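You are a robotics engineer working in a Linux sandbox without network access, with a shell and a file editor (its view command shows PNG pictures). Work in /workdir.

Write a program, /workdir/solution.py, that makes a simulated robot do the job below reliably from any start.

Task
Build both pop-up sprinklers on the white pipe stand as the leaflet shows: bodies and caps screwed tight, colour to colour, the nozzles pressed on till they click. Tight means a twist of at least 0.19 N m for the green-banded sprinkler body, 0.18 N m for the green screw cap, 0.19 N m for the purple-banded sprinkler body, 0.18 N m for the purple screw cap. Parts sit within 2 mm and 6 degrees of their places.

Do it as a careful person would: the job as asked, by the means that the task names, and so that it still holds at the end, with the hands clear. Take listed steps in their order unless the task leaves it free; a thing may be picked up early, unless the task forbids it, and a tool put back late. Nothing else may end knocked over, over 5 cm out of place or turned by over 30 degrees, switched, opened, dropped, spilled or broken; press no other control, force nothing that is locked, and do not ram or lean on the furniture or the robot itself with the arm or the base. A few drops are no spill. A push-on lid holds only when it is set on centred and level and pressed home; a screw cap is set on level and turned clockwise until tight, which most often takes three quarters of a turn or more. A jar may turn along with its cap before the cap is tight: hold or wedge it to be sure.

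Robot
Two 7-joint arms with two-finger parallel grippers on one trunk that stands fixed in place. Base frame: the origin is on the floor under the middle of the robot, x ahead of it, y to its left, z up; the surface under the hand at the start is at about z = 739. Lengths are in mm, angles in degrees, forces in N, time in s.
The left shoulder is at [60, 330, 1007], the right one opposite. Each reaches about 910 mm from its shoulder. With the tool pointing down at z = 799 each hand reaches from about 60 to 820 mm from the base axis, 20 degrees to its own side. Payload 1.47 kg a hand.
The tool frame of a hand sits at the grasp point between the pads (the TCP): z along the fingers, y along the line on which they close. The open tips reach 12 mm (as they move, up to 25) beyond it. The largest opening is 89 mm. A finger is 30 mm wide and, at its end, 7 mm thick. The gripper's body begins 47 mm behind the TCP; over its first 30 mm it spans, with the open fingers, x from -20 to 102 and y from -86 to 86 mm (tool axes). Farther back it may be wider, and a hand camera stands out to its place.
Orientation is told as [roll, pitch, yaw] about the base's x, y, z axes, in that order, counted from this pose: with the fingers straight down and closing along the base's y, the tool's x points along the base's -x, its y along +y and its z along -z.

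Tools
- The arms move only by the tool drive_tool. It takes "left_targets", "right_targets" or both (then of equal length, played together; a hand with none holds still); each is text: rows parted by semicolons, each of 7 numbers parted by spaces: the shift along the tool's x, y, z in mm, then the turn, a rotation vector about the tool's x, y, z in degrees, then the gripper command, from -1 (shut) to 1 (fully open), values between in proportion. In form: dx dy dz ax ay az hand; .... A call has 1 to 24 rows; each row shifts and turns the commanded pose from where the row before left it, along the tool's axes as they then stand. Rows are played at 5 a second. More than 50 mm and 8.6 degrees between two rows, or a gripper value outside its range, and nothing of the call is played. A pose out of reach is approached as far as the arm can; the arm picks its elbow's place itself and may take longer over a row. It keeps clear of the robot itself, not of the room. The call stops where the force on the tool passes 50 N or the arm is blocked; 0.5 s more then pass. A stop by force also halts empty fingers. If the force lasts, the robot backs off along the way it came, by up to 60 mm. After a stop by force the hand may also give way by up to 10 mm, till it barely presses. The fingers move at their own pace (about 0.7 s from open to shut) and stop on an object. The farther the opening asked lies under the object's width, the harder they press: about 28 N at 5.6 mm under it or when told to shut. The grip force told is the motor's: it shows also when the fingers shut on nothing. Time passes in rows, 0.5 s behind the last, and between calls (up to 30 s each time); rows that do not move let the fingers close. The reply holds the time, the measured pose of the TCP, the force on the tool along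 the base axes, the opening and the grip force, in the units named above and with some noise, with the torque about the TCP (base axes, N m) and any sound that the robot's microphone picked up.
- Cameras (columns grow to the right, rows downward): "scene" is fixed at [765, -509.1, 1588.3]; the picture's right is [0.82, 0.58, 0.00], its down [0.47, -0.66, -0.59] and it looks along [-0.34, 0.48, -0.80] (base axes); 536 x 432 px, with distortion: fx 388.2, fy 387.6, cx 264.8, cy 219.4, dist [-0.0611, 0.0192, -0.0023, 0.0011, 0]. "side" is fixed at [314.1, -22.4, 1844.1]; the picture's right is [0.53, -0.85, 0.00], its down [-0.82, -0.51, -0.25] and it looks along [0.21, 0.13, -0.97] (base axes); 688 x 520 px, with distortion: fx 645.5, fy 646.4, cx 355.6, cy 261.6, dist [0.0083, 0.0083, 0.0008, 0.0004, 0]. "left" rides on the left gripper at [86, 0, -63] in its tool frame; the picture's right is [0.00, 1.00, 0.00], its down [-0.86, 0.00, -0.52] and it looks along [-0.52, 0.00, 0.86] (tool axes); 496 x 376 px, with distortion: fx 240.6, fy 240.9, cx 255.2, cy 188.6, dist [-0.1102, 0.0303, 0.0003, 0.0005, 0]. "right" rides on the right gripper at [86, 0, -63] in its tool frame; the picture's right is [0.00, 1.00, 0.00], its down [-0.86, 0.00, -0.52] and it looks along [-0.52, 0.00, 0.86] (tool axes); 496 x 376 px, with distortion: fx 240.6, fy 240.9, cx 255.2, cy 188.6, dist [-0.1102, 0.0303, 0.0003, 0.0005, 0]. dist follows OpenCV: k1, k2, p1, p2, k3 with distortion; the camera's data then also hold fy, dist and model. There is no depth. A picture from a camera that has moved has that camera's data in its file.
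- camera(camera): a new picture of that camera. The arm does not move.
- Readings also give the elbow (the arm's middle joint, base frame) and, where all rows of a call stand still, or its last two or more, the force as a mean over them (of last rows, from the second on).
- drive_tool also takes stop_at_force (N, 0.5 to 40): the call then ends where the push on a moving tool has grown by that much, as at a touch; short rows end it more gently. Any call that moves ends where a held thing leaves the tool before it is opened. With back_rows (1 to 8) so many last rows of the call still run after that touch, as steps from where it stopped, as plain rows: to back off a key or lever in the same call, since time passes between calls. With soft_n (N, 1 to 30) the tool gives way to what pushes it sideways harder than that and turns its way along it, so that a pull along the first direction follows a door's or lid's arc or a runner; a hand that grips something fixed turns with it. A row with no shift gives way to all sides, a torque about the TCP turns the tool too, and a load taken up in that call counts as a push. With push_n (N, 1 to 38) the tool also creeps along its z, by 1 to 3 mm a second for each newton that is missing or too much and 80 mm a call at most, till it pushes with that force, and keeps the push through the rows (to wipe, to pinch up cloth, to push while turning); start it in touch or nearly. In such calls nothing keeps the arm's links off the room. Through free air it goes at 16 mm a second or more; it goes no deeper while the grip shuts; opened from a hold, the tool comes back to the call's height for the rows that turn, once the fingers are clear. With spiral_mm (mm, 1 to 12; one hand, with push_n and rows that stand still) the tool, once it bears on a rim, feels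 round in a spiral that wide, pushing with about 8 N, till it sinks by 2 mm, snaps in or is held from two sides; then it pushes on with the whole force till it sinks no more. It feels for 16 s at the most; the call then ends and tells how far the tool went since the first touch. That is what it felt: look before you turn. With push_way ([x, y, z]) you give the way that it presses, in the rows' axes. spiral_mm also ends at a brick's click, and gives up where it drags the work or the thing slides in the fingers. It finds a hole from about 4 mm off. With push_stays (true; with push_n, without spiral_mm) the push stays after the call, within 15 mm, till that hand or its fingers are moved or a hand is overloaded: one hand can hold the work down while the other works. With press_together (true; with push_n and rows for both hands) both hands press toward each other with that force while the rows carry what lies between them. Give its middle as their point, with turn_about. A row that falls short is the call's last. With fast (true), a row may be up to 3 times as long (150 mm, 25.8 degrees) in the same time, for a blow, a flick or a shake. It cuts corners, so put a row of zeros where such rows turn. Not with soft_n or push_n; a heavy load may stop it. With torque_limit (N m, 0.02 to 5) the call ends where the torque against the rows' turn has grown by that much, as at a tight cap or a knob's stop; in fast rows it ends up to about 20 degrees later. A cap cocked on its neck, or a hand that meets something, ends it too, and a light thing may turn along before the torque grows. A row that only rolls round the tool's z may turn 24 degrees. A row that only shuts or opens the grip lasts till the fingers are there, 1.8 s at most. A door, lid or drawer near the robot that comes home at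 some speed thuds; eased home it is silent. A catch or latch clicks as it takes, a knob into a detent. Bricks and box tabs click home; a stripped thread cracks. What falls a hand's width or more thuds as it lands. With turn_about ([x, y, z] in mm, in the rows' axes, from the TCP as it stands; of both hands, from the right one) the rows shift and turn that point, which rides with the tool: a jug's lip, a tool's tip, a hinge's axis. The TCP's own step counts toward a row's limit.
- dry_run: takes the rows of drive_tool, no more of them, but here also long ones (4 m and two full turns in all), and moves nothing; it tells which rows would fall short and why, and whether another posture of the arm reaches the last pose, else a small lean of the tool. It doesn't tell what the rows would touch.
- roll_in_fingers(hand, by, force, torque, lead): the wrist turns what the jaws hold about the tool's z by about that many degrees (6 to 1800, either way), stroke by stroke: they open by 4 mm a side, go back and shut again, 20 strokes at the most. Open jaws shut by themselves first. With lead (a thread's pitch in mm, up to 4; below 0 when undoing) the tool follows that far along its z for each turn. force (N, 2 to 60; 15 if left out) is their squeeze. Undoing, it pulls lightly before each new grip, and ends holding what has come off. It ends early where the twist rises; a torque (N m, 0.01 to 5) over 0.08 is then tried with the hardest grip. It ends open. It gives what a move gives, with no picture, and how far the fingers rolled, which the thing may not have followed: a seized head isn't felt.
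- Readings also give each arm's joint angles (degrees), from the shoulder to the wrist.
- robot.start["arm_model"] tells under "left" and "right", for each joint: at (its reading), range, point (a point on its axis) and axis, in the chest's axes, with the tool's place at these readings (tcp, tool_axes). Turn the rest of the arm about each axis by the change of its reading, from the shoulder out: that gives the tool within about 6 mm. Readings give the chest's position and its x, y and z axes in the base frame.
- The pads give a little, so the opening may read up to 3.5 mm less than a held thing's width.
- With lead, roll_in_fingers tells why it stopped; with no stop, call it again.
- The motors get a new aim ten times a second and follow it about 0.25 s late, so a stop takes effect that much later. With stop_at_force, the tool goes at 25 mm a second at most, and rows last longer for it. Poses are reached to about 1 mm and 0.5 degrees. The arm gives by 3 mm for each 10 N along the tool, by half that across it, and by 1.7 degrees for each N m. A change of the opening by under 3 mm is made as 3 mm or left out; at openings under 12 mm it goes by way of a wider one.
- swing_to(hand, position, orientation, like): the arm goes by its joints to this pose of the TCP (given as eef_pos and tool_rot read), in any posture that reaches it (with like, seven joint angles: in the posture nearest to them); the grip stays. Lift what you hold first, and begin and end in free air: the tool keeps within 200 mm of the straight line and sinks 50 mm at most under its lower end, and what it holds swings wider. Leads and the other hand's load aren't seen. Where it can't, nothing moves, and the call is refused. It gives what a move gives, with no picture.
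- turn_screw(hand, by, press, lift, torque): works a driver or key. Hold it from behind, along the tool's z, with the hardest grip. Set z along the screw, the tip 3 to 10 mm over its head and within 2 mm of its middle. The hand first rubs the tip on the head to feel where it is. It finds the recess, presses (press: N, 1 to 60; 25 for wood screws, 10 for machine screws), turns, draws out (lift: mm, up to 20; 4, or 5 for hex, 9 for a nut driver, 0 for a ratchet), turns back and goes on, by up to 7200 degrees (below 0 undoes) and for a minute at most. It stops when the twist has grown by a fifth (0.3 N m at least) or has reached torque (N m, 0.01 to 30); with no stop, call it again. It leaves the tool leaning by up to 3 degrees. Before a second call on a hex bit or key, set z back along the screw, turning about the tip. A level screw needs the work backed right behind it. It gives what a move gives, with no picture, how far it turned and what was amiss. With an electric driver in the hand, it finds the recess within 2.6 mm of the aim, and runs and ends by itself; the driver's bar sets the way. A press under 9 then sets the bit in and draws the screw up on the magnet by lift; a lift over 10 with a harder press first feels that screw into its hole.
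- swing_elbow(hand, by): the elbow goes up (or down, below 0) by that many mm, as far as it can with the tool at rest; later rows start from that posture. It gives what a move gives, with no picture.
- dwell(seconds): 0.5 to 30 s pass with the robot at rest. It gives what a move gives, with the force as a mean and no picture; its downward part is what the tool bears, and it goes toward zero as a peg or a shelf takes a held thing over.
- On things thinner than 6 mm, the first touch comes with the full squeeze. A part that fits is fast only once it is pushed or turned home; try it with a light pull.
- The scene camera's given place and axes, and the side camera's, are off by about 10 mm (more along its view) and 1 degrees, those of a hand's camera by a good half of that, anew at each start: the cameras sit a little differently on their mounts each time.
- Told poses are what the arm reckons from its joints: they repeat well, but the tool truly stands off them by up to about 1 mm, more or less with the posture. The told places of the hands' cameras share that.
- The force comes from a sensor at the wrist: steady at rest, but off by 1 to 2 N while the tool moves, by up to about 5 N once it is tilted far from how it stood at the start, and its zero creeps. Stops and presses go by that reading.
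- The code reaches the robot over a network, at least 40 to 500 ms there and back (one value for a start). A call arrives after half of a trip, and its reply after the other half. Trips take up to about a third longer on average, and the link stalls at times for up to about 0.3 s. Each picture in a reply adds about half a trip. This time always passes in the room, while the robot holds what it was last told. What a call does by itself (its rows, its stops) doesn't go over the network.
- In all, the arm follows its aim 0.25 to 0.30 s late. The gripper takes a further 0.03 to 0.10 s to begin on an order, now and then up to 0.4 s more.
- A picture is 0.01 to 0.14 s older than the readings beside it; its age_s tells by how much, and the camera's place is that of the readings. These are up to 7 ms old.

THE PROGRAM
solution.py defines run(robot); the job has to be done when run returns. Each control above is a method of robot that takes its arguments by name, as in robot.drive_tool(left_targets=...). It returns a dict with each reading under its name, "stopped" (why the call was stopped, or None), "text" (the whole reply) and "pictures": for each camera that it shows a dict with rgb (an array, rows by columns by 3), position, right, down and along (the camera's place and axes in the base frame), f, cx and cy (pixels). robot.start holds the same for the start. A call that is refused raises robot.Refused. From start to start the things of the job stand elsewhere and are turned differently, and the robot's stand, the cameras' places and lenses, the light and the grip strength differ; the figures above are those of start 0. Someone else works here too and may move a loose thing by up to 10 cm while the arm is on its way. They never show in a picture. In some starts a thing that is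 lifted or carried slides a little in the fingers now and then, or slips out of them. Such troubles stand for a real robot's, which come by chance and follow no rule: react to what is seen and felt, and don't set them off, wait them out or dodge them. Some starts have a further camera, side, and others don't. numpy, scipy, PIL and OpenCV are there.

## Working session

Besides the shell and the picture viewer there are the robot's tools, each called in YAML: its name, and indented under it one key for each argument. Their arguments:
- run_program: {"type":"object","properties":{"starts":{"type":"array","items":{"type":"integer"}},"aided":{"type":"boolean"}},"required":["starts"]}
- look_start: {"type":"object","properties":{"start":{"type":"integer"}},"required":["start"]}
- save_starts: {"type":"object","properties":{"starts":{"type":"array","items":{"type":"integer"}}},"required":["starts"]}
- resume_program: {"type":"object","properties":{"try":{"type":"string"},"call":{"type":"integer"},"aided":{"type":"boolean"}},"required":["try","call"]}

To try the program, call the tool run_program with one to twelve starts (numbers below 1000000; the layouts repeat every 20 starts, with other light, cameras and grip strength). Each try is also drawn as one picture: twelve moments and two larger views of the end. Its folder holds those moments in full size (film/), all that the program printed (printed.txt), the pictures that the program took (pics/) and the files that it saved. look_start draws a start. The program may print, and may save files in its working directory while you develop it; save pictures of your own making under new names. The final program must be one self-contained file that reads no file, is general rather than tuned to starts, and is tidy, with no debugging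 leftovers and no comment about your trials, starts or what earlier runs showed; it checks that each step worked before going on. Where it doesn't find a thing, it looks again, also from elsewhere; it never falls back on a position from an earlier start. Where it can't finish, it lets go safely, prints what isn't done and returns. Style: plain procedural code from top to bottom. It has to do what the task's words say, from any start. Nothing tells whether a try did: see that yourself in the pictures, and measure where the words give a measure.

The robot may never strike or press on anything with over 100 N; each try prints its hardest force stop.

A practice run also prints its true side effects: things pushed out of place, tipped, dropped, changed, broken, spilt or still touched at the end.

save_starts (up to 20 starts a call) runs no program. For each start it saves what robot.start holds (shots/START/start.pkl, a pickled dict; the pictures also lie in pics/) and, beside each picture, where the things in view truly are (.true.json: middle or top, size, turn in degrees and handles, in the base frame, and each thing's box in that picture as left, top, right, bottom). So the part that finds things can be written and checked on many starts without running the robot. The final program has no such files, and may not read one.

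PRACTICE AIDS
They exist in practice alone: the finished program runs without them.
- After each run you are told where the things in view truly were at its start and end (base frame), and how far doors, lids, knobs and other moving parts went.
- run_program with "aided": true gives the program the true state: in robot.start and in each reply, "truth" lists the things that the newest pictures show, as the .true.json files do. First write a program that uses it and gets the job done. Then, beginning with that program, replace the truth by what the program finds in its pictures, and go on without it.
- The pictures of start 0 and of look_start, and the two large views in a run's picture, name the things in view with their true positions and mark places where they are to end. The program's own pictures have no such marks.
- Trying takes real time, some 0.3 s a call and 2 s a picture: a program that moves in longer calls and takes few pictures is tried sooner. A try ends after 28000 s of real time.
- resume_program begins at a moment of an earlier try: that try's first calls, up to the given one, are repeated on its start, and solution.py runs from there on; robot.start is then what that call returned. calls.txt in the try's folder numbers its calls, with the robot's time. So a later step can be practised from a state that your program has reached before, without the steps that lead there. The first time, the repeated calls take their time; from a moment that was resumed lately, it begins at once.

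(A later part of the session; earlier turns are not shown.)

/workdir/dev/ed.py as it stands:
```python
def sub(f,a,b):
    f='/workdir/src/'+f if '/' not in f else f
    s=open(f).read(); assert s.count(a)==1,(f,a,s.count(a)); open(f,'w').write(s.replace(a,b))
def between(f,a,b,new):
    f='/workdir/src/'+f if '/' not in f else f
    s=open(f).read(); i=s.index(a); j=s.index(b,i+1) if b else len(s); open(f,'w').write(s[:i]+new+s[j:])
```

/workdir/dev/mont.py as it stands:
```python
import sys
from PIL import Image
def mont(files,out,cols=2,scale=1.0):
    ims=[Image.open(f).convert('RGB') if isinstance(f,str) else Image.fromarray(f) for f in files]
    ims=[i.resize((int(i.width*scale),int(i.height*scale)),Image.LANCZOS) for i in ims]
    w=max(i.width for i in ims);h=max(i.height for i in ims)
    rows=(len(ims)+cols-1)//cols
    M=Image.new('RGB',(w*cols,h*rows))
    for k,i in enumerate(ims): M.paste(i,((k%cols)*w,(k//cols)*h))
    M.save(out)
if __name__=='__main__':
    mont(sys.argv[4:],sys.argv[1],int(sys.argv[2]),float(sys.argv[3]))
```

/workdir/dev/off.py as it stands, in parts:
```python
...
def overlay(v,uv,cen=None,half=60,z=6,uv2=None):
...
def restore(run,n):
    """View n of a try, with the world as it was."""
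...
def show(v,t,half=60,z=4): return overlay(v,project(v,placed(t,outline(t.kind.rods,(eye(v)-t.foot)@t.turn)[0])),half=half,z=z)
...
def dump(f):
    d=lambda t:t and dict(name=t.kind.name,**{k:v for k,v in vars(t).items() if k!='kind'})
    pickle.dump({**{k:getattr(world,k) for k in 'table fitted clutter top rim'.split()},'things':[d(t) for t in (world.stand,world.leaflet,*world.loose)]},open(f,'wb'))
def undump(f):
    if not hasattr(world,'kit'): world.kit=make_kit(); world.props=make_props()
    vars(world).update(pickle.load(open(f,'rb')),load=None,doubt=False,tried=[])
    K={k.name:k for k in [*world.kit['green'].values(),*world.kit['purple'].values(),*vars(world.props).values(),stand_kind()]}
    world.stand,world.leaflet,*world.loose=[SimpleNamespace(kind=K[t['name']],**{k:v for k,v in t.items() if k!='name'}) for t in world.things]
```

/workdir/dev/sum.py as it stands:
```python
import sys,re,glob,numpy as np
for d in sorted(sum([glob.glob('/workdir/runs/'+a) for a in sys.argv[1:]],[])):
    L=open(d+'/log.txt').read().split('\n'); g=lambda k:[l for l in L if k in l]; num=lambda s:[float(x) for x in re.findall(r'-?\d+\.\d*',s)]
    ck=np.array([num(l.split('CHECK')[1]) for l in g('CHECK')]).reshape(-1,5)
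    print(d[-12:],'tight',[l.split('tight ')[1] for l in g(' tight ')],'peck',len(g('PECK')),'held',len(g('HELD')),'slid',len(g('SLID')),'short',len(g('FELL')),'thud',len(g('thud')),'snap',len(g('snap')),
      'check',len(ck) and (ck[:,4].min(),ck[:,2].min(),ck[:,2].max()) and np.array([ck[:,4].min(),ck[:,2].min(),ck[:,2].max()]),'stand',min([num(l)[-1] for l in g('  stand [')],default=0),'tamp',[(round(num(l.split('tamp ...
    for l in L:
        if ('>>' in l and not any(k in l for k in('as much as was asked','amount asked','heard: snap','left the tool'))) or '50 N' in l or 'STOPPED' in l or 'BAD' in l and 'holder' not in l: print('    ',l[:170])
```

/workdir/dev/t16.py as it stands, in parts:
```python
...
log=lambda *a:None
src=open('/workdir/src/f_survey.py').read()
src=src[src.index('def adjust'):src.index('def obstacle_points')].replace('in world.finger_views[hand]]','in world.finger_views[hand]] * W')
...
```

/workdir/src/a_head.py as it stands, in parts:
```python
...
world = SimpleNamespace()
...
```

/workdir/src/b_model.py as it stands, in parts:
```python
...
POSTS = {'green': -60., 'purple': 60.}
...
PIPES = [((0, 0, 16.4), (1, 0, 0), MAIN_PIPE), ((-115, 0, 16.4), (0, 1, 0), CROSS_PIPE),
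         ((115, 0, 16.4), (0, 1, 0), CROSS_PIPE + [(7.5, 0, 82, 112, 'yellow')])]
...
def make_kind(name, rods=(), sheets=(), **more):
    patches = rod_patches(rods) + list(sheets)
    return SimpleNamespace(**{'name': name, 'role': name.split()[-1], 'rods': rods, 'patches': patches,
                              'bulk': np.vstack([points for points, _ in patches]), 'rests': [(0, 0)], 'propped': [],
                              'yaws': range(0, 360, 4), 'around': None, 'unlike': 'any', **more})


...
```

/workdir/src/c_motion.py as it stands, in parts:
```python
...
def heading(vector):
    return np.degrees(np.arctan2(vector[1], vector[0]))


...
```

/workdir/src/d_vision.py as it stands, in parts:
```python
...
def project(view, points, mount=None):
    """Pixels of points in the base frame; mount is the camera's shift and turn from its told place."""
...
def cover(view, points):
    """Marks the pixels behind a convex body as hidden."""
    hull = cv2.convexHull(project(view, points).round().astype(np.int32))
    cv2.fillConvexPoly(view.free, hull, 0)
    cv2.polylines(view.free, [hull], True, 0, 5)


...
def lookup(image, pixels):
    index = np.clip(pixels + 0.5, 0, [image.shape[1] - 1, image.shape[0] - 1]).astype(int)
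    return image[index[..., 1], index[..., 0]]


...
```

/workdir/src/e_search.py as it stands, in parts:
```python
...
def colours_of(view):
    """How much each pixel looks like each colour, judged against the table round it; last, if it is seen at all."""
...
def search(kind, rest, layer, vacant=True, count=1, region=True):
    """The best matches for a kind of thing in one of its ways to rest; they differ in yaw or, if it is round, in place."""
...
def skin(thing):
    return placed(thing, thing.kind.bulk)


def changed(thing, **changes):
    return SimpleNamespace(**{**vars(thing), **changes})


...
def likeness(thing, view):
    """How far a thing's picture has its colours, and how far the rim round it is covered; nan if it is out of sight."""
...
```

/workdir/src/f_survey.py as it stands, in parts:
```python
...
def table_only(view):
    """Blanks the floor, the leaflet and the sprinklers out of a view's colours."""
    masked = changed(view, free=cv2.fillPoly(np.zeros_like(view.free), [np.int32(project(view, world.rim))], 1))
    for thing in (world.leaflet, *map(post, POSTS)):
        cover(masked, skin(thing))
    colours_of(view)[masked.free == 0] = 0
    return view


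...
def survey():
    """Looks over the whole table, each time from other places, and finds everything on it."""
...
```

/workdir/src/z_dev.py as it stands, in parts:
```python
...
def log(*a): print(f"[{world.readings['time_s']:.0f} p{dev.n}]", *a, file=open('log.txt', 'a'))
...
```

```bash
cd /workdir && python3 dev/sum.py '037*' | cut -c1-220 | head -70; grep -n -i "filter" runs/037_start104/log.txt | cut -c1-170 | head -40
```

```text
037_start100 tight ['0.33 3', '0.33 3', '0.32 3', '0.32 3'] peck 0 held 0 slid 0 short 0 thud 0 snap 2 check [ 1.05 -0.76  2.02] stand 1.33 tamp [(10, 0.1), (11, 1.6), (25, -0.2)]
037_start101 tight ['0.32 3', '0.33 3', '0.32 3', '0.31 3'] peck 2 held 0 slid 1 short 0 thud 0 snap 2 check [ 1.21 -1.4   0.67] stand 1.23 tamp [(10, 0.5), (8, 0.5), (19, -0.2)]
037_start102 tight ['0.31 3', '0.31 3', '0.34 3', '0.33 3'] peck 0 held 0 slid 0 short 0 thud 0 snap 2 check [ 1.41 -0.77  1.31] stand 1.36 tamp [(12, 1.2), (8, 0.9), (22, 0.4)]
037_start103 tight ['0.32 3', '0.32 3', '0.34 3', '0.32 3'] peck 0 held 0 slid 1 short 0 thud 0 snap 2 check [ 1.15 -1.04  0.74] stand 1.32 tamp [(10, 0.4), (11, 0.6), (17, 0.1)]
037_start104 tight ['0.32 3', '0.34 3', '0.33 3', '0.34 3'] peck 0 held 0 slid 1 short 0 thud 0 snap 0 check [ 1.23 -0.51  1.29] stand 1.35 tamp [(9, 0.7)]
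     [731 p58]    survey filter [754. 199. 751.] 82 score 0.44 0.67 1.16 err 230.4 BAD
     [954 p81]    survey filter [531.  82. 756.] 0 score 0.28 0.54 1.1 err 140.6 BAD
     [2644 p183]    survey filter [521.  81. 756.] 0 score 0.29 0.54 1.03 err 103.7 BAD
     [2762 p195]    survey filter [519.  76. 762.] 114 score 0.39 0.54 0.99 err 109.4 BAD
     [2881 p207]    survey filter [520.  77. 754.] 20 score 0.45 0.57 1.04 err 107.4 BAD
     [3003 p219]    survey filter [521.  79. 756.] 0 score 0.28 0.56 1.03 err 105.7 BAD
     [3120 p231]    survey filter [520.  69. 757.] 66 score 0.38 0.58 1.12 err 115.2 BAD
     [3353 p255]    survey filter [521.  76. 757.] 0 score 0.29 0.49 1.0 err 108.6 BAD
     [3474 p267]    survey filter [521.  76. 759.] 20 score 0.45 0.55 1.01 err 108.6 BAD
     [3709 p291]    survey filter [521.  76. 758.] 0 score 0.3 0.51 1.04 err 109.0 BAD
     [3822 p303]    survey filter [522.  70. 752.] 82 score 0.35 0.48 0.99 err 113.6 BAD
     [3941 p315]    survey filter [520.  76. 756.] 0 score 0.29 0.52 1.05 err 108.6 BAD
     [4057 p327]    survey filter [521.  77. 757.] 0 score 0.29 0.59 1.07 err 108.0 BAD
     [4173 p339]    survey filter [521.  76. 757.] 102 score 0.33 0.55 0.98 err 108.5 BAD
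     [4291 p351]    survey filter [520.  75. 757.] 20 score 0.46 0.57 1.05 err 109.5 BAD
     [4410 p363]    survey filter [521.  81. 755.] 0 score 0.29 0.56 1.01 err 103.7 BAD
     [4531 p375]    survey filter [520.  75. 759.] 114 score 0.41 0.52 1.01 err 109.9 BAD
     [4646 p387]    survey filter [520.  73. 758.] 20 score 0.42 0.59 1.12 err 111.9 BAD
     [4764 p399]    survey filter [520.  76. 757.] 0 score 0.28 0.5 1.01 err 109.0 BAD
     [4880 p411]    survey filter [520.  73. 758.] 114 score 0.42 0.58 1.1 err 111.7 BAD
     [4996 p423]    survey filter [520.  73. 759.] 20 score 0.41 0.58 1.04 err 112.0 BAD
     [5110 p435]    survey filter [520.  77. 757.] 0 score 0.29 0.56 1.07 err 108.0 BAD
     [5227 p447]    survey filter [519.  70. 758.] 66 score 0.38 0.52 1.04 err 114.8 BAD
     [5342 p459]    survey filter [520.  74. 758.] 20 score 0.46 0.57 1.08 err 110.8 BAD
     [5342 p459] STOPPED the filter of the purple sprinkler could not be fitted
037_start105 tight ['0.32 3', '0.31 3', '0.32 6', '0.34 3'] peck 0 held 0 slid 2 short 0 thud 0 snap 2 check [ 1.1  -0.83  0.57] stand 1.31 tamp [(11, 0.7), (9, 0.6), (28, 0.0), (28, -0.3)]
037_start117 tight ['0.31 3', '0.32 3', '0.36 3', '0.33 3'] peck 1 held 0 slid 0 short 0 thud 0 snap 2 check [ 1.2  -1.76  1.32] stand 1.29 tamp [(10, 1.6), (9, -0.4), (2, -0.8)]
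18:[122 p16]    survey filter [434. 187. 757.] 0 score 0.65 0.96 1.75 err 0.0 
19:[122 p16]    survey filter [ 638. -211.  757.] 0 score 0.61 0.95 1.77 err 0.3 
41:[292 p28]   near (0.91, 'filter')
71:[589 p42]   near (0.96, 'filter')
80:[639 p47]   TRUTH nozzle filter [525.0, 222.0, 751.0] 96.0 82 [740.0, 761.0]
96:[731 p58]    survey filter [ 637. -211.  757.] 0 score 0.66 0.94 1.79 err 0.7 
97:[731 p58]    survey filter [754. 199. 751.] 82 score 0.44 0.67 1.16 err 230.4 BAD
132:[954 p81]    survey filter [ 638. -211.  757.] 0 score 0.63 0.87 1.71 err 0.4 
133:[954 p81]    survey filter [531.  82. 756.] 0 score 0.28 0.54 1.1 err 140.6 BAD
150:[1174 p89]   TRUTH nozzle filter [526.0, 219.0, 751.0] 102.0 82 [740.0, 761.0]
293:[2394 p162] PLAN filter [ 638. -211.  746.] 23 ('right', (8.0, 370.2594758309544, 1), True)
297:[2436 p166]    close filter [ 637. -211.  756.] 0 score 0.63 0.96 1.76 err 0.7 
303:[2489 p169]   FITTED filter [ 0.3  0.2 10.7] [0.1 0.  5.8] False
306:[2523 p170]   TRUTH nozzle filter [555.0, 179.0, 894.0] 1.0 1 [882.0, 905.0]
310:[2531 p171] RETRY no hand can get at the filter
315:[2644 p183]    survey filter [521.  81. 756.] 0 score 0.29 0.54 1.03 err 103.7 BAD
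317:[2644 p183] RETRY no hand can get at the filter
323:[2762 p195]    survey filter [519.  76. 762.] 114 score 0.39 0.54 0.99 err 109.4 BAD
325:[2762 p195] RETRY no hand can get at the filter
330:[2881 p207]    survey filter [520.  77. 754.] 20 score 0.45 0.57 1.04 err 107.4 BAD
332:[2881 p207] RETRY no hand can get at the filter
338:[3003 p219]    survey filter [521.  79. 756.] 0 score 0.28 0.56 1.03 err 105.7 BAD
340:[3003 p219] RETRY no hand can get at the filter
345:[3120 p231]    survey filter [520.  69. 757.] 66 score 0.38 0.58 1.12 err 115.2 BAD
347:[3120 p231] RETRY no hand can get at the filter
352:[3238 p243]    survey filter [526. 219. 751.] 82 score 0.22 0.62 0.81 err 0.5 
354:[3238 p243] RETRY no hand can get at the filter
359:[3353 p255]    survey filter [521.  76. 757.] 0 score 0.29 0.49 1.0 err 108.6 BAD
361:[3353 p255] RETRY no hand can get at the filter
366:[3474 p267]    survey filter [521.  76. 759.] 20 score 0.45 0.55 1.01 err 108.6 BAD
368:[3474 p267] RETRY no hand can get at the filter
373:[3592 p279]    survey filter [526. 219. 751.] 82 score 0.24 0.59 0.82 err 0.5 
375:[3592 p279] RETRY no hand can get at the filter
380:[3709 p291]    survey filter [521.  76. 758.] 0 score 0.3 0.51 1.04 err 109.0 BAD
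382:[3709 p291] RETRY no hand can get at the filter
387:[3822 p303]    survey filter [522.  70. 752.] 82 score 0.35 0.48 0.99 err 113.6 BAD
389:[3822 p303] RETRY no hand can get at the filter
394:[3941 p315]    survey filter [520.  76. 756.] 0 score 0.29 0.52 1.05 err 108.6 BAD
396:[3941 p315] RETRY no hand can get at the filter
401:[4057 p327]    survey filter [521.  77. 757.] 0 score 0.29 0.59 1.07 err 108.0 BAD
```

```bash
cd /workdir && sed -n 55,152p runs/037_start104/log.txt | grep -v survey | cut -c1-190; cat dev/off.py
```

```text
[480 p35]   near (0.94, 'stand')
[480 p35]   stand [-2.2  0.7  0.3] 1.58
[480 p35]   CHECK [-0.02  0.07  0.67] 0.73 1.57
[480 p35] PLAN purple body [402. -94. 764.] 208 ('left', (45.0, 306.1536875139282, 1), False)
[494 p37]   near (0.65, 'tall spring')
[494 p37]    close purple body [367. -45. 765.] 90 score 0.66 0.88 1.71 err 0.4 
[502 p37] UNWIND [ 170.5  -23.7 -117.3  165.    18.3  -44.4  -30.4]
[522 p38]   low [-0.2  -0.06  0.17] z 1.16 0.86 0.81 1.0
[527 p38]   gripped 37.2 36.4 [   0.16    0.16    0.47 -359.97   -0.42    0.2 ] [ 0.   0.1 -0.1  0.  -0.  -0.1] [-0.   0.6  0.4]
[529 p39]   load [ 0.6  0.5  0.4 -0.7] [0.78] [0.79] -0.8 37.2
[536 p39] HIGH CARRY 37
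[536 p39] UNWIND [145.2  36.3 -89.4 141.   52.5  29.9  -6. ]
[558 p40]   load [ 0.7 -0.7  0.1 -0.4] [0.82] [0.81] -0.4 37.2
[564 p40]   set down [ 0.6 -0.2  0.5] [0.7 0.6 4.2]
[568 p40] PLAN purple body [417. -84. 746.] 3 ('right', (0.0, 30.0, 1), True)
[583 p41]   TRUTH purple-banded sprinkler body [418.0, -84.0, 805.0] 60.0 0 [745.0, 865.0]
[589 p42]   near (0.96, 'filter')
[589 p42]   stand [-0.  -0.4 -0.4] 1.54
[604 p44]   near (0.78, 'tall spring')
[604 p44]    close purple body [418. -84. 806.] 0 score 0.66 0.7 1.52 err 0.4 
[608 p45]   low [-0.06  0.2   0.16] z 0.36 0.68 0.71 0.99
[614 p45]   gripped 37.2 36.4 [ 0.02 -0.04  0.51 -0.    0.   -0.1 ] [ 0.   0.   0.1  0.  -0.   0.1] [ 0.1 -0.1  0.4]
[615 p46]   load [ 1.  -1.3  0.   0.2] [0.87] [0.87] 0.0 37.2
[626 p46]   >> stopped in row 14 (right hand): the held thing left the tool; the commanded pose is now the measured one [] {} 0.0
[626 p46] RETRY the purple body has left the fingers
[639 p47]   TRUTH nozzle filter [525.0, 222.0, 751.0] 96.0 82 [740.0, 761.0]
[639 p47]   TRUTH purple-banded sprinkler body [405.0, 163.0, 764.0] 164.0 90 [743.0, 785.0]
[670 p50] ELBOW [  8.3 -53.8 -39.4 143.2 -22.   54.6 -17.3] [-41.2 -38.9  -2.9 143.1  23.3  55.1 -53.7]
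[731 p58] table 745.5 stand [550.5 121.9 745.3] 0.2 0.82
[731 p58] PLAN purple body [388. 106. 764.] 215 ('left', (45.0, 253.7931627660534, 1), False)
[765 p60]   near (0.92, 'short spring')
[765 p60]    close purple body [405. 164. 764.] 90 score 0.5 0.86 1.64 err 0.9 
[773 p61]   low [-0.1  -0.09  0.42] z 0.92 0.87 0.89 1.0
[779 p61]   gripped 36.7 36.4 [   0.33   -0.14    0.27 -359.7    -0.14    0.  ] [0.  0.  0.1 0.  0.  0. ] [ 0.1 -0.1  0.8]
[780 p62]   load [ 0.9 -0.6 -0.  -1. ] [0.87] [0.86] -0.6 36.7
[794 p63]   load [ 1.2 -0.4 -0.1 -0.8] [0.82] [0.8] -1.0 36.7
[799 p63]   set down [-0.3 -0.4  0.7] [-0.8 -0.4  5.4]
[803 p63] PLAN purple body [444. 132. 746.] 3 ('left', (0.0, 330.0, 1), True)
[813 p64]   TRUTH purple-banded sprinkler body [443.0, 130.0, 805.0] -125.0 0 [745.0, 865.0]
[819 p65]   near (0.96, 'purple body')
[819 p65]   stand [0.1 0.4 0.6] 1.55
[834 p67]   near (0.96, 'purple body')
[834 p67]    close purple body [444. 131. 806.] 0 score 0.56 0.77 1.55 err 0.9 
[839 p68]   low [ 0.02 -0.1   0.1 ] z 0.42 0.79 0.82 0.99
[844 p68]   gripped 37.2 36.4 [   0.41   -0.03    0.41 -360.2    -0.1    -0.  ] [0.  0.  0.1 0.  0.  0. ] [-0.2  0.2  0.6]
[846 p69]   load [ 0.7 -0.9  0.   0. ] [0.88] [0.85] 0.1 37.2
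[855 p69]   >> stopped in row 5 (left hand): the held thing left the tool; the commanded pose is now the measured one [] {} 0.0
[855 p69] RETRY the purple body has left the fingers
[863 p70]   TRUTH purple-banded sprinkler body [436.0, 119.0, 805.0] -40.0 0 [745.0, 865.0]
[954 p81] table 745.5 stand [550.6 122.4 745. ] 0.18 0.79
[954 p81] PLAN purple body [436. 119. 744.] 4 ('left', (0.0, -57.94253693857023, 1), True)
[993 p83]   near (0.76, 'yellow nozzle')
[993 p83]   stand [ 0.3 -0.3  1. ] 1.52
[1009 p85]   near (0.98, 'purple body')
[1009 p85]    close purple body [436. 119. 805.] 0 score 0.63 0.74 1.51 err 0.3 
[1014 p86]   low [-0.02 -0.06  0.18] z -0.08 0.76 0.79 0.98
[1020 p86]   gripped 36.3 36.4 [ 0.39  0.19  0.01  0.34  0.   -0.1 ] [0. 0. 0. 0. 0. 0.] [-0.  -0.2  0.4]
[1022 p87]   load [ 0.8 -0.8 -0.   0. ] [0.89] [0.88] -0.2 36.3
[1038 p88]   TRUTH load off [ 0.4 -0.2  8.8] tilt 0 0.3
[1038 p88]   load [ 2.2  5.2 -0.7  0.2] [0.85] [0.65] -8.0 36.1
[1038 p88]   SLID -7.7
[1038 p88]   aim [ 0.02 -0.07  0.  ] 0.72 [0. 0. 0.] 0.72
[1152 p88]   >> stopped in row 5 (left hand): the torque grew by the amount asked; the commanded pose is now the measured one [] {'torque_limit': 0.12} 37.2
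[1161 p88]   tight 0.34 3
[1161 p88]   FITTED purple body [-2.3 -2.1  3.2] [-1.4  0.6 11.2] False
[1174 p89]   TRUTH nozzle filter [526.0, 219.0, 751.0] 102.0 82 [740.0, 761.0]
[1174 p89]   TRUTH purple-banded sprinkler body [534.0, 62.0, 848.0] 139.0 0 [788.0, 908.0]
[1181 p89] ELBOW [-31.6  52.3  87.9  96.  -52.4  84.5 -34.4] [ -6.8  20.   41.5  99.1 -14.1  66.4 -57.6]
import glob,pickle,time,sys,os
for f in sorted(glob.glob('/workdir/src/[a-y]_*.py')): exec(compile(open(f).read(),f,'exec'))
sys.path.insert(0,'/workdir/dev')
from mont import mont
np.set_printoptions(suppress=True,precision=2,linewidth=200)
def log(*a): print(*a)
def loadview(f,h=None):
    d=pickle.load(open(f,'rb')); h=h or ('left' if 'left' in os.path.basename(f) else 'right')
    world.readings=d['last']; v=make_view(h,d['pic']); v.truth=d['truth']
    R=v.turn@Rotation.from_euler('zyx',[90,-31.13,0],degrees=True).as_matrix().T
    v.pose=np.r_[v.place-R@dict(left=[87,.33,-62.85],right=[85.5,0,-62.35])[h],Rotation.from_matrix(R*[1,-1,-1]).as_euler('ZXY',degrees=True)*[1,1,-1]]
    return v
def rundir(s): return glob.glob(f'/workdir/runs/01[456]_start{s}')[0]
def load(s):
    D=rundir(s); g=lambda p:[loadview(f) for f in sorted(glob.glob(f'{D}/{p}.pkl'))]
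    return g('sv_*'),g('fing_*'),g('st_*'),pickle.load(open(D+'/truth.pkl','rb'))
def overlay(v,uv,cen=None,half=60,z=6,uv2=None):
    if cen is None: cen=(uv.min(0)+uv.max(0))/2
    x0,y0=int(cen[0])-half,int(cen[1])-half
    M=np.array([[z,0,-(x0-.5)*z-.5],[0,z,-(y0-.5)*z-.5]],float)
    im=cv2.warpAffine(v.image.astype(np.uint8),M,(int(2*half*z),int(2*half*z)),flags=cv2.INTER_CUBIC)
    for U,col in ((uv,(255,0,0)),(uv2,(0,255,255))):
        if U is None: continue
        for p in U@M[:,:2].T+M[:,2]:
            if np.abs(p).max()<1e4: cv2.circle(im,(int(round(p[0])),int(round(p[1]))),1,col,-1)
    return im
def ortho(v,origin,yaw,z,half=(160,140),res=.4):
    a,b=np.meshgrid(np.arange(-half[0],half[0],res),-np.arange(-half[1],half[1],res))
    P=np.stack([a,b,0*a+z],-1)@spin('z',yaw).T+origin
    u=project(v,P).astype(np.float32)
    return cv2.remap(v.image,u,None,cv2.INTER_CUBIC).clip(0,255).astype(np.uint8)
def tubes_of(n):
    if 'stem' in n: return stem_tubes(99 if 'short' in n else 134)
    if 'spring' in n: return spring_tubes(59.5 if 'short' in n else 94.5)
    if 'cap' in n: return cap_tubes(n.split()[0])
    if 'spray' in n: return nozzle_tubes(n.split()[0])
    if 'seal' in n: return SEAL_TUBES
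    if 'filter' in n: return FILTER_TUBES
    if 'body' in n: return body_tubes(85 if 'green' in n else 120,n.split('-')[0])
def restore(run,n):
    """View n of a try, with the world as it was."""
    d=pickle.load(open(glob.glob(f'/workdir/runs/{run}')[0]+f'/v{n:03d}.pkl','rb'))
    if not hasattr(world,'kit'): world.kit=make_kit(); world.props=make_props()
    vars(world).update(readings=d['last'],mount=d['mount'],table=d['table'],tone=d['tone'],fitted=d['fitted'],rim=d['rim'],doubt=False,surveys=1,tried=[])
    for k in('clutter','top'): setattr(world,k,np.unpackbits(d[k]).reshape(CELLS)>0)
    K={k.name:k for k in [*world.kit['green'].values(),*world.kit['purple'].values(),*vars(world.props).values(),stand_kind()]}
    mk=lambda t:t and SimpleNamespace(kind=K[t['name']],**{k:v for k,v in t.items() if k!='name'})
    world.load,world.stand,world.leaflet=map(mk,(d['load'],d['stand'],d['leaflet'])); world.loose=[mk(t) for t in d['loose']]
    d['pic']['rgb']=cv2.imdecode(d['pic']['rgb'],1); v=make_view(d['hand'],d['pic']); v.truth=d['truth']
    return cover_fingers(v)
def show(v,t,half=60,z=4): return overlay(v,project(v,placed(t,outline(t.kind.rods,(eye(v)-t.foot)@t.turn)[0])),half=half,z=z)
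def quality(t,V):
    q=[]
    for v in V:
        P,Tn=outline(t.kind.rods,(eye(v)-t.foot)@t.turn); P=placed(t,P); u=project(v,P); f=lookup(v.free,u)>0
        if f.sum()<20: continue
        miss,stg=nearest_edges(v,u[f],edge_normals(v,P[f],Tn[f]@t.turn.T),2); q.append(np.mean(np.exp(-(miss/.7)**2)*np.minimum(stg/5,1)))
    return np.mean(q)
def tune(cases,make,p,step=.4,rounds=3,spread=(3,3,1,.01,.01,3)):
    p=np.array(p,float)
    def f(p): 
        return np.mean([quality(changed(t,kind=make(p,t)),V) for t,V in cases])
    for r in range(rounds):
        cases=[(refined(changed(t,kind=make(p,t)),V,spread,(8,6,4,3,2,1.5) if r==0 else (2,1.5)),V) for t,V in cases]
        for i in range(len(p)):
            d=np.arange(-3,4)*step/(r+1); q=[f(p+np.eye(len(p))[i]*x) for x in d]; p[i]+=d[np.argmax(q)]
        print(p,round(max(q),3),flush=True)
    return cases
dev=SimpleNamespace()
def judge(t,T):
    c=placed(t,getattr(t.kind,'length',0)/2*UP)
    def err(u):
        e=norm((c-u['centre'])[:2])
        if t.kind.role in SEATS:
            d=abs(u['tilt']-t.rest[1]); e+=100*(d>30 and not(t.kind.role=='spring' and d>150))+100*(abs(c[2]-u['centre'][2])>5)
        return e
    return min([err(u) for u in T if all(x in u['name'] for x in t.kind.name.split())],default=-1)
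def dev_found(tag,t):
    e=judge(t,T); false=max([f for f in dev.found if f.kind is t.kind and judge(f,T)>(5 if tag=="close" else 110)],key=lambda f:f.merit,default=None)
    if t.kind.role!='holder' and (e>3 or t.merit<1.1 or (false and false.merit>t.merit-.25) or tag!='survey') or t.merit<1: print('  ',tag,t.kind.name,t.rest[1],np.round([t.score,t.support,t.merit,e],2),'false',false and np.round([false.rest[1],false.score,false.support,false.merit,judge(false,T)],2),flush=True)
def resurvey(run):
    """Repeats the first survey of a try offline."""
    import re
    global look_from,T,dev_found
    L=open(glob.glob(f'/workdir/runs/{run}')[0]+'/log.txt').read().split('\n')
    pn=lambda l:int(re.search(r' p(\d+)\]',l).group(1))
    M={l.split()[3]:(pn(l),np.array(re.findall(r'-?\d+\.\d*',l.split('array')[-1])[:6],float)) for l in L if ' mount ' in l}
    last=pn([l for l in L if 'adjust' in l][0]); FV={}
    for h in HANDS:
        FV[h]=[restore(run,M[h][0]-k) for k in (0,1)]
        for v in FV[h]: v.free[:]=1
    V=[restore(run,n) for n in (range(M['right'][0]+1,last+1) if last-M['right'][0]>6 else [M[h][0]+k for h in HANDS for k in range(1,7)])]; T=sum([v.truth or [] for v in V],[])
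    world.finger_views=FV; world.surveys=0; it=iter(V); look_from=lambda h,p:next(it)
    survey(); return V
def dump(f):
    d=lambda t:t and dict(name=t.kind.name,**{k:v for k,v in vars(t).items() if k!='kind'})
    pickle.dump({**{k:getattr(world,k) for k in 'table fitted clutter top rim'.split()},'things':[d(t) for t in (world.stand,world.leaflet,*world.loose)]},open(f,'wb'))
def undump(f):
    if not hasattr(world,'kit'): world.kit=make_kit(); world.props=make_props()
    vars(world).update(pickle.load(open(f,'rb')),load=None,doubt=False,tried=[])
    K={k.name:k for k in [*world.kit['green'].values(),*world.kit['purple'].values(),*vars(world.props).values(),stand_kind()]}
    world.stand,world.leaflet,*world.loose=[SimpleNamespace(kind=K[t['name']],**{k:v for k,v in t.items() if k!='name'}) for t in world.things]
```

```bash
cd /workdir && cat > /tmp/a.py <<'E'
exec(open('dev/off.py').read())
ims=[]
for n in list(range(172,184))+[168,169,170,171]:
    v=restore('037_start104',n)
    u=project(v,np.array([526,219,751.]))
    if 0<u[0]<496 and 0<u[1]<376 and lookup(v.free,u):
        ims.append(overlay(v,u[None],half=55,z=3.5)); print(n)
mont(ims[:8],'v/a.png',4,1)
print(world.stand.foot,heading(world.stand.turn[:,0]),(np.array([526,219,751.])-world.stand.foot)@world.stand.turn)
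E
OMP_NUM_THREADS=1 python3 /tmp/a.py
```

```text
173
174
175
176
179
180
181
169
170
171
[541.59 119.46 745.65] -102.72382397669175 [-93.66 -37.13   5.43]
```

View /workdir/v/a.png

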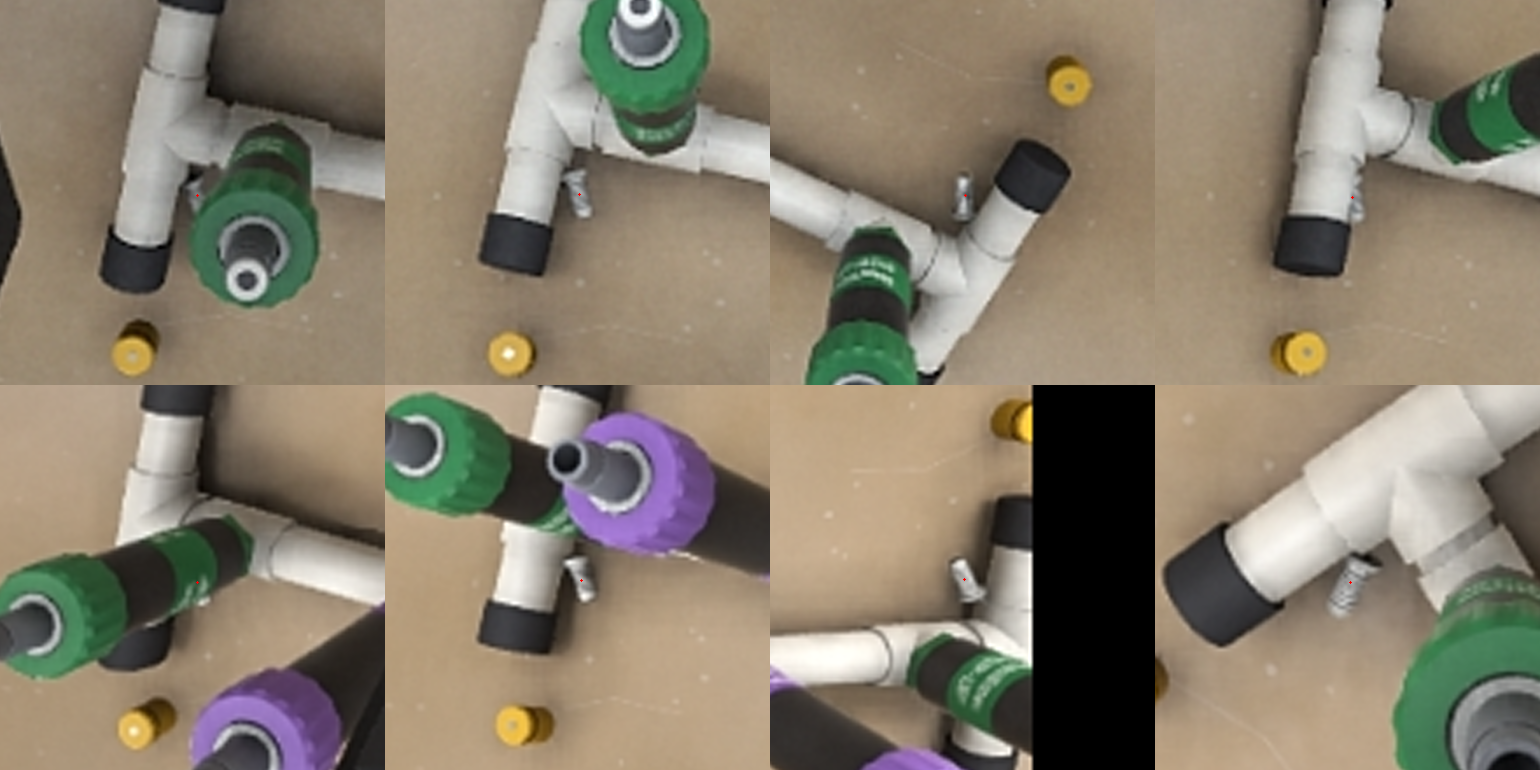

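```bash
cd /workdir && for d in runs/0{19,20,21,22,26,28,31,37}_*; do n=$(grep -c "left the fingers" $d/printed.txt); if [ "$n" != 0 ] || ! grep -q Both $d/printed.txt; then echo "$(basename $d): $(grep 'left the fingers' $d/printed.txt | sed 's/Trying again: the //; s/ has left the fingers.//' | tr '\n' ',') => $(tail -1 $d/printed.txt | cut -c1-90)"; fi; done; ls -d runs/0{19,20,21,22,26,28,31,37}_* | wc -l
```

```text
019_start21:  => Stopped: no hand can get at the purple body.
019_start24: short spring,seal,filter, => Both sprinklers are built.
019_start25:  => Stopped: the green cap could not be fitted.
019_start26: green body,filter, => Both sprinklers are built.
019_start33: purple body,tall stem, => Both sprinklers are built.
019_start37:  => Stopped: no hand can get at the green body.
021_start60:  => 
021_start65:  => 
021_start67:  => 
021_start68:  => 
021_start69: green body, => Stopped: the green body is nowhere to be seen. Not done: body (green), body (purple), stem
021_start70: green body,short spring, => Both sprinklers are built.
021_start71: red nozzle, => Stopped: the red nozzle is nowhere to be seen. Not done: nozzle (purple)
021_start75:  => 
021_start79: purple body, => Both sprinklers are built.
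022_start60: tall stem,seal, => Both sprinklers are built.
022_start67: green body,filter, => Both sprinklers are built.
022_start71: filter, => Stopped: the filter of the purple sprinkler could not be fitted. Not done: filter (purple)
026_start81: red nozzle, => Both sprinklers are built.
028_start86: seal, => Both sprinklers are built.
031_start97: purple body,tall stem,filter, => Stopped: the filter of the green sprinkler could not be fitted. Not done: filter (green), 
037_start104: purple body,purple body, => Stopped: the filter of the purple sprinkler could not be fitted. Not done: filter (purple)
56
```

```bash
cd /workdir && for r in 019_start24 019_start26 019_start33 021_start69 021_start70 021_start71 021_start79 022_start60 022_start67 022_start71 026_start81 028_start86 031_start97 037_start104; do echo "== $r"; python3 - "$r" <<'E'
import sys,re
L=open(f'/workdir/runs/{sys.argv[1]}/log.txt').read().split('\n')
for i,l in enumerate(L):
    if 'has left the' in l:
        name=l.split('RETRY the ')[1].split(' has')[0]
        pl=[x for x in L[:i] if 'PLAN' in x][-1]; gr=[x for x in L[:i] if 'gripped' in x][-1]
        tr=[x for x in L[i:i+14] if 'TRUTH' in x and 'load' not in x]
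        st=[x for x in L[i:] if 'table' in x][:1]
        t=lambda x:int(x[1:].split()[0].strip(']'))
        print('  ',name,'| from',re.search(r'\[[^\]]*\]',pl[10:].split(name)[1]).group(0),pl.split()[-1],'| dt',t(l)-t(gr),'|',[re.sub(r'\.0','',x.split('TRUTH ')[1])[:62] for x in tr[:3]],st and st[0].split('stand')[1][:16])
E
done 2>&1 | cut -c1-260
```

```text
== 019_start24
   short spring | from [443. 406. 739.] True) | dt 5 | []  [554.1 119.3 73
   seal | from [ 550. -195.  739.] True) | dt 9 | ['wiper seal [476, -220, 747] 95 0 [740, 754]']  [553.4 119.6 73
   filter | from [ 638. -210.  739.] True) | dt 9 | ['nozzle filter [758, -26, 745] -87 82 [735, 756]']  [552.4 119.7 73
== 019_start26
   green body | from [475. 452. 748.] False) | dt 6 | ['wiper seal [342, 481, 737] -67 0 [730, 744]', 'green-banded sprinkler body [516, 741, 749] 59 90 [723, 775]']  [473.1 207.4 72
   filter | from [ 348. -287.  730.] True) | dt 206 | ['nozzle filter [688, 175, 736] 72 82 [725, 746]']  [463.4 217.1 72
== 019_start33
   purple body | from [ 579. -219.  730.] True) | dt 3 | []  [514.8  19.2 73
   tall stem | from [321.  55. 731.] True) | dt 7 | ['tall riser stem [396, 30, 798] 167 0 [731, 865]']  [516.2  16.6 73
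== 021_start69
   green body | from [541. 587. 762.] False) | dt 25 | ['green-banded sprinkler body [555, 378, 777] -162 114 [736, 818']  [538.9 219.5 74
== 021_start70
   green body | from [525. 429. 747.] True) | dt 7 | ['green-banded sprinkler body [472, 438, 771] 82 81 [746, 796]']  [561.1 133.9 74
   short spring | from [679. 421. 746.] True) | dt 8 | ['short riser spring [660, 407, 758] 120 90 [744, 772]']  [560.9 136.1 74
== 021_start71
   red nozzle | from [ 546. -206.  749.] False) | dt 7 | ['red spray nozzle [-1173, 501, 19] 50 90 [7, 32]']  [424.3 221.6 74
== 021_start79
   purple body | from [738. -49. 763.] False) | dt 4 | ['purple-banded sprinkler body [711, -141, 762] 118 90 [737, 788']  [501.5 117.2 74
== 022_start60
   tall stem | from [688. -37. 731.] True) | dt 8 | ['tall riser stem [607, -95, 799] 92 0 [732, 866]']  [501.3  84.6 73
   seal | from [ 770. -219.  732.] True) | dt 19 | ['wiper seal [403, 73, 739] 175 180 [732, 746]']  [500.9  84.5 73
== 022_start67
   green body | from [498. 375. 741.] True) | dt 7 | ['green-banded sprinkler body [508, 364, 783] -131 0 [741, 826]']  [545.8   6.2 74
   filter | from [ 315. -402.  741.] True) | dt 7 | ['nozzle filter [304, -388, 746] -86 82 [736, 756]']  [534.9   9.9 74
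== 022_start71
   filter | from [667. -68. 749.] True) | dt 6 | ['nozzle filter [635, -32, 754] -152 82 [744, 765]']  [424.5 218.2 74
== 026_start81
   red nozzle | from [740. -83. 734.] False) | dt 9 | ['red spray nozzle [540, -91, 745] -73 90 [733, 757]']  [503.8 110.7 73
== 028_start86
   seal | from [ 384. -394.  738.] False) | dt 22 | []  [471.5 207.3 73
== 031_start97
   purple body | from [ 726. -379.  760.] False) | dt 8 | ['purple-banded sprinkler body [654, -458, 760] -43 90 [734, 786']  [ 628.  -110.3 
   tall stem | from [424. -98. 742.] True) | dt 7 | ['tall riser stem [472, -86, 808] 51 0 [741, 875]']  [ 626.  -107.6 
   filter | from [ 338. -474.  742.] True) | dt 17 | ['nozzle filter [621, -265, 746] -53 82 [736, 757]']  [ 632.2 -105.1 
== 037_start104
   purple body | from [417. -84. 746.] True) | dt 12 | ['nozzle filter [525, 222, 751] 96 82 [740, 761]', 'purple-banded sprinkler body [405, 163, 764] 164 90 [743, 785]']  [550.5 121.9 74
   purple body | from [444. 132. 746.] True) | dt 11 | ['purple-banded sprinkler body [436, 119, 805] -40 0 [745, 865]']  [550.6 122.4 74
```

```bash
cd /workdir && cp -r src /tmp/src_037 && python3 - <<'E'
exec(open('dev/ed.py').read())
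sub('f_survey.py','''    """Blanks the floor, the leaflet and the sprinklers out of a view's colours."""''','''    """Blanks the floor, the leaflet and the stand out of a view's colours."""''')
sub('f_survey.py','''    for thing in (world.leaflet, *map(post, POSTS)):
        cover(masked, skin(thing))''','''    pipes = [changed(world.stand, kind=make_kind('pipe', [pipe])) for pipe in PIPES]
    for thing in (world.leaflet, *pipes, *map(post, POSTS)):
        cover(masked, skin(thing))''')
E
cat > dev/t60.py <<'E'
"""Repeats later surveys offline: RUN:n ..."""
exec(open('/workdir/dev/off.py').read())
def again(run,n):
    global look_from,T,posture
    V=[restore(run,k) for k in range(n-11,n+1)]; T=sum([v.truth or [] for v in V],[])
    world.finger_views=dict(left=1,right=1); it=iter(V); look_from=lambda h,p:next(it); old=posture; posture=lambda h,p:1
    survey(); posture=old; return V
if __name__=='__main__':
  for a in sys.argv[1:]:
    print('==',a); run,n=a.split(':'); again(run,int(n)); dump(f'/workdir/worlds/w_{run}_{n}.pkl')
E
export OMP_NUM_THREADS=1; (python3 dev/t60.py 037_start104:58 037_start104:183 037_start104:195 > /tmp/o1 2>&1 &  python3 dev/t60.py 037_start104:81 037_start104:207 037_start104:219 > /tmp/o2 2>&1; wait); cat /tmp/o1 /tmp/o2 | cut -c1-200; grep -h "table .* stand" runs/021_start69/log.txt | cut -c1-30 | head -3
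```

```text
== 037_start104:58
   survey short stem 0 [0.67 0.83 1.73 1.04] false [  0.     0.57   0.73   1.51 466.21]
   survey tall spring 0 [0.5  0.81 1.6  0.66] false [  0.     0.58   0.66   1.49 746.69]
table 745.5 stand [550.5 121.9 745.3] 0.2 0.82
== 037_start104:183
   survey filter 0 [  0.32   0.52   1.   152.66] false [  0.     0.32   0.52   1.   152.66]
table 745.5 stand [541.7 120.2 745.2] 0.1 0.79
== 037_start104:195
   survey filter 82 [0.49 0.66 1.27 0.42] false [180.     0.34   0.55   1.08 204.15]
table 745.5 stand [541.7 120.3 745. ] 0.11 0.81
== 037_start104:81
   survey tall stem 0 [0.56 0.81 1.62 0.41] false [  0.     0.45   0.68   1.42 465.84]
   survey tall spring 0 [0.49 0.82 1.57 2.01] false [  0.     0.66   0.62   1.33 747.65]
table 745.5 stand [550.6 122.4 745. ] 0.18 0.79
== 037_start104:207
table 745.5 stand [541.7 120.2 744.9] 0.12 0.81
== 037_start104:219
   survey filter 82 [0.32 0.62 1.28 0.94] false [  0.     0.37   0.55   1.13 152.34]
table 745.5 stand [541.8 120.1 745. ] 0.11 0.79
[126 p16] table 743.4 stand [5
[312 p33] table 743.4 stand [5
[451 p45] table 743.4 stand [5
```

```bash
cd /workdir && cat > /tmp/a.py <<'E'
exec(open('dev/off.py').read())
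V=[restore('037_start104',n) for n in range(172,184)]
undump('worlds/w_037_start104_183.pkl')
t=[t for t in world.loose if t.kind.role=='filter'][0]
print(t.foot,(t.foot-world.stand.foot)@world.stand.turn)
ims=[]
for v in V:
    u=project(v,t.foot)
    if 0<u[0]<496 and 0<u[1]<376 and lookup(v.free,u):
        table_only(v); v.image=v.image*(0.6+0.4*colours_of(v)[...,-1:]); ims.append(show(v,t,45,3.5)); print(likeness(t,v))
mont(ims[:8],'v/a.png',4,1)
E
OMP_NUM_THREADS=1 python3 /tmp/a.py
```

```text
[520.24 218.56 746.25] [-91.23 -42.56   1.06]
(nan, nan)
(np.float64(0.39913171814115167), np.float32(0.07791561))
(np.float64(0.6874813500815135), np.float32(0.16151342))
(nan, nan)
(nan, nan)
(nan, nan)
(nan, nan)
```

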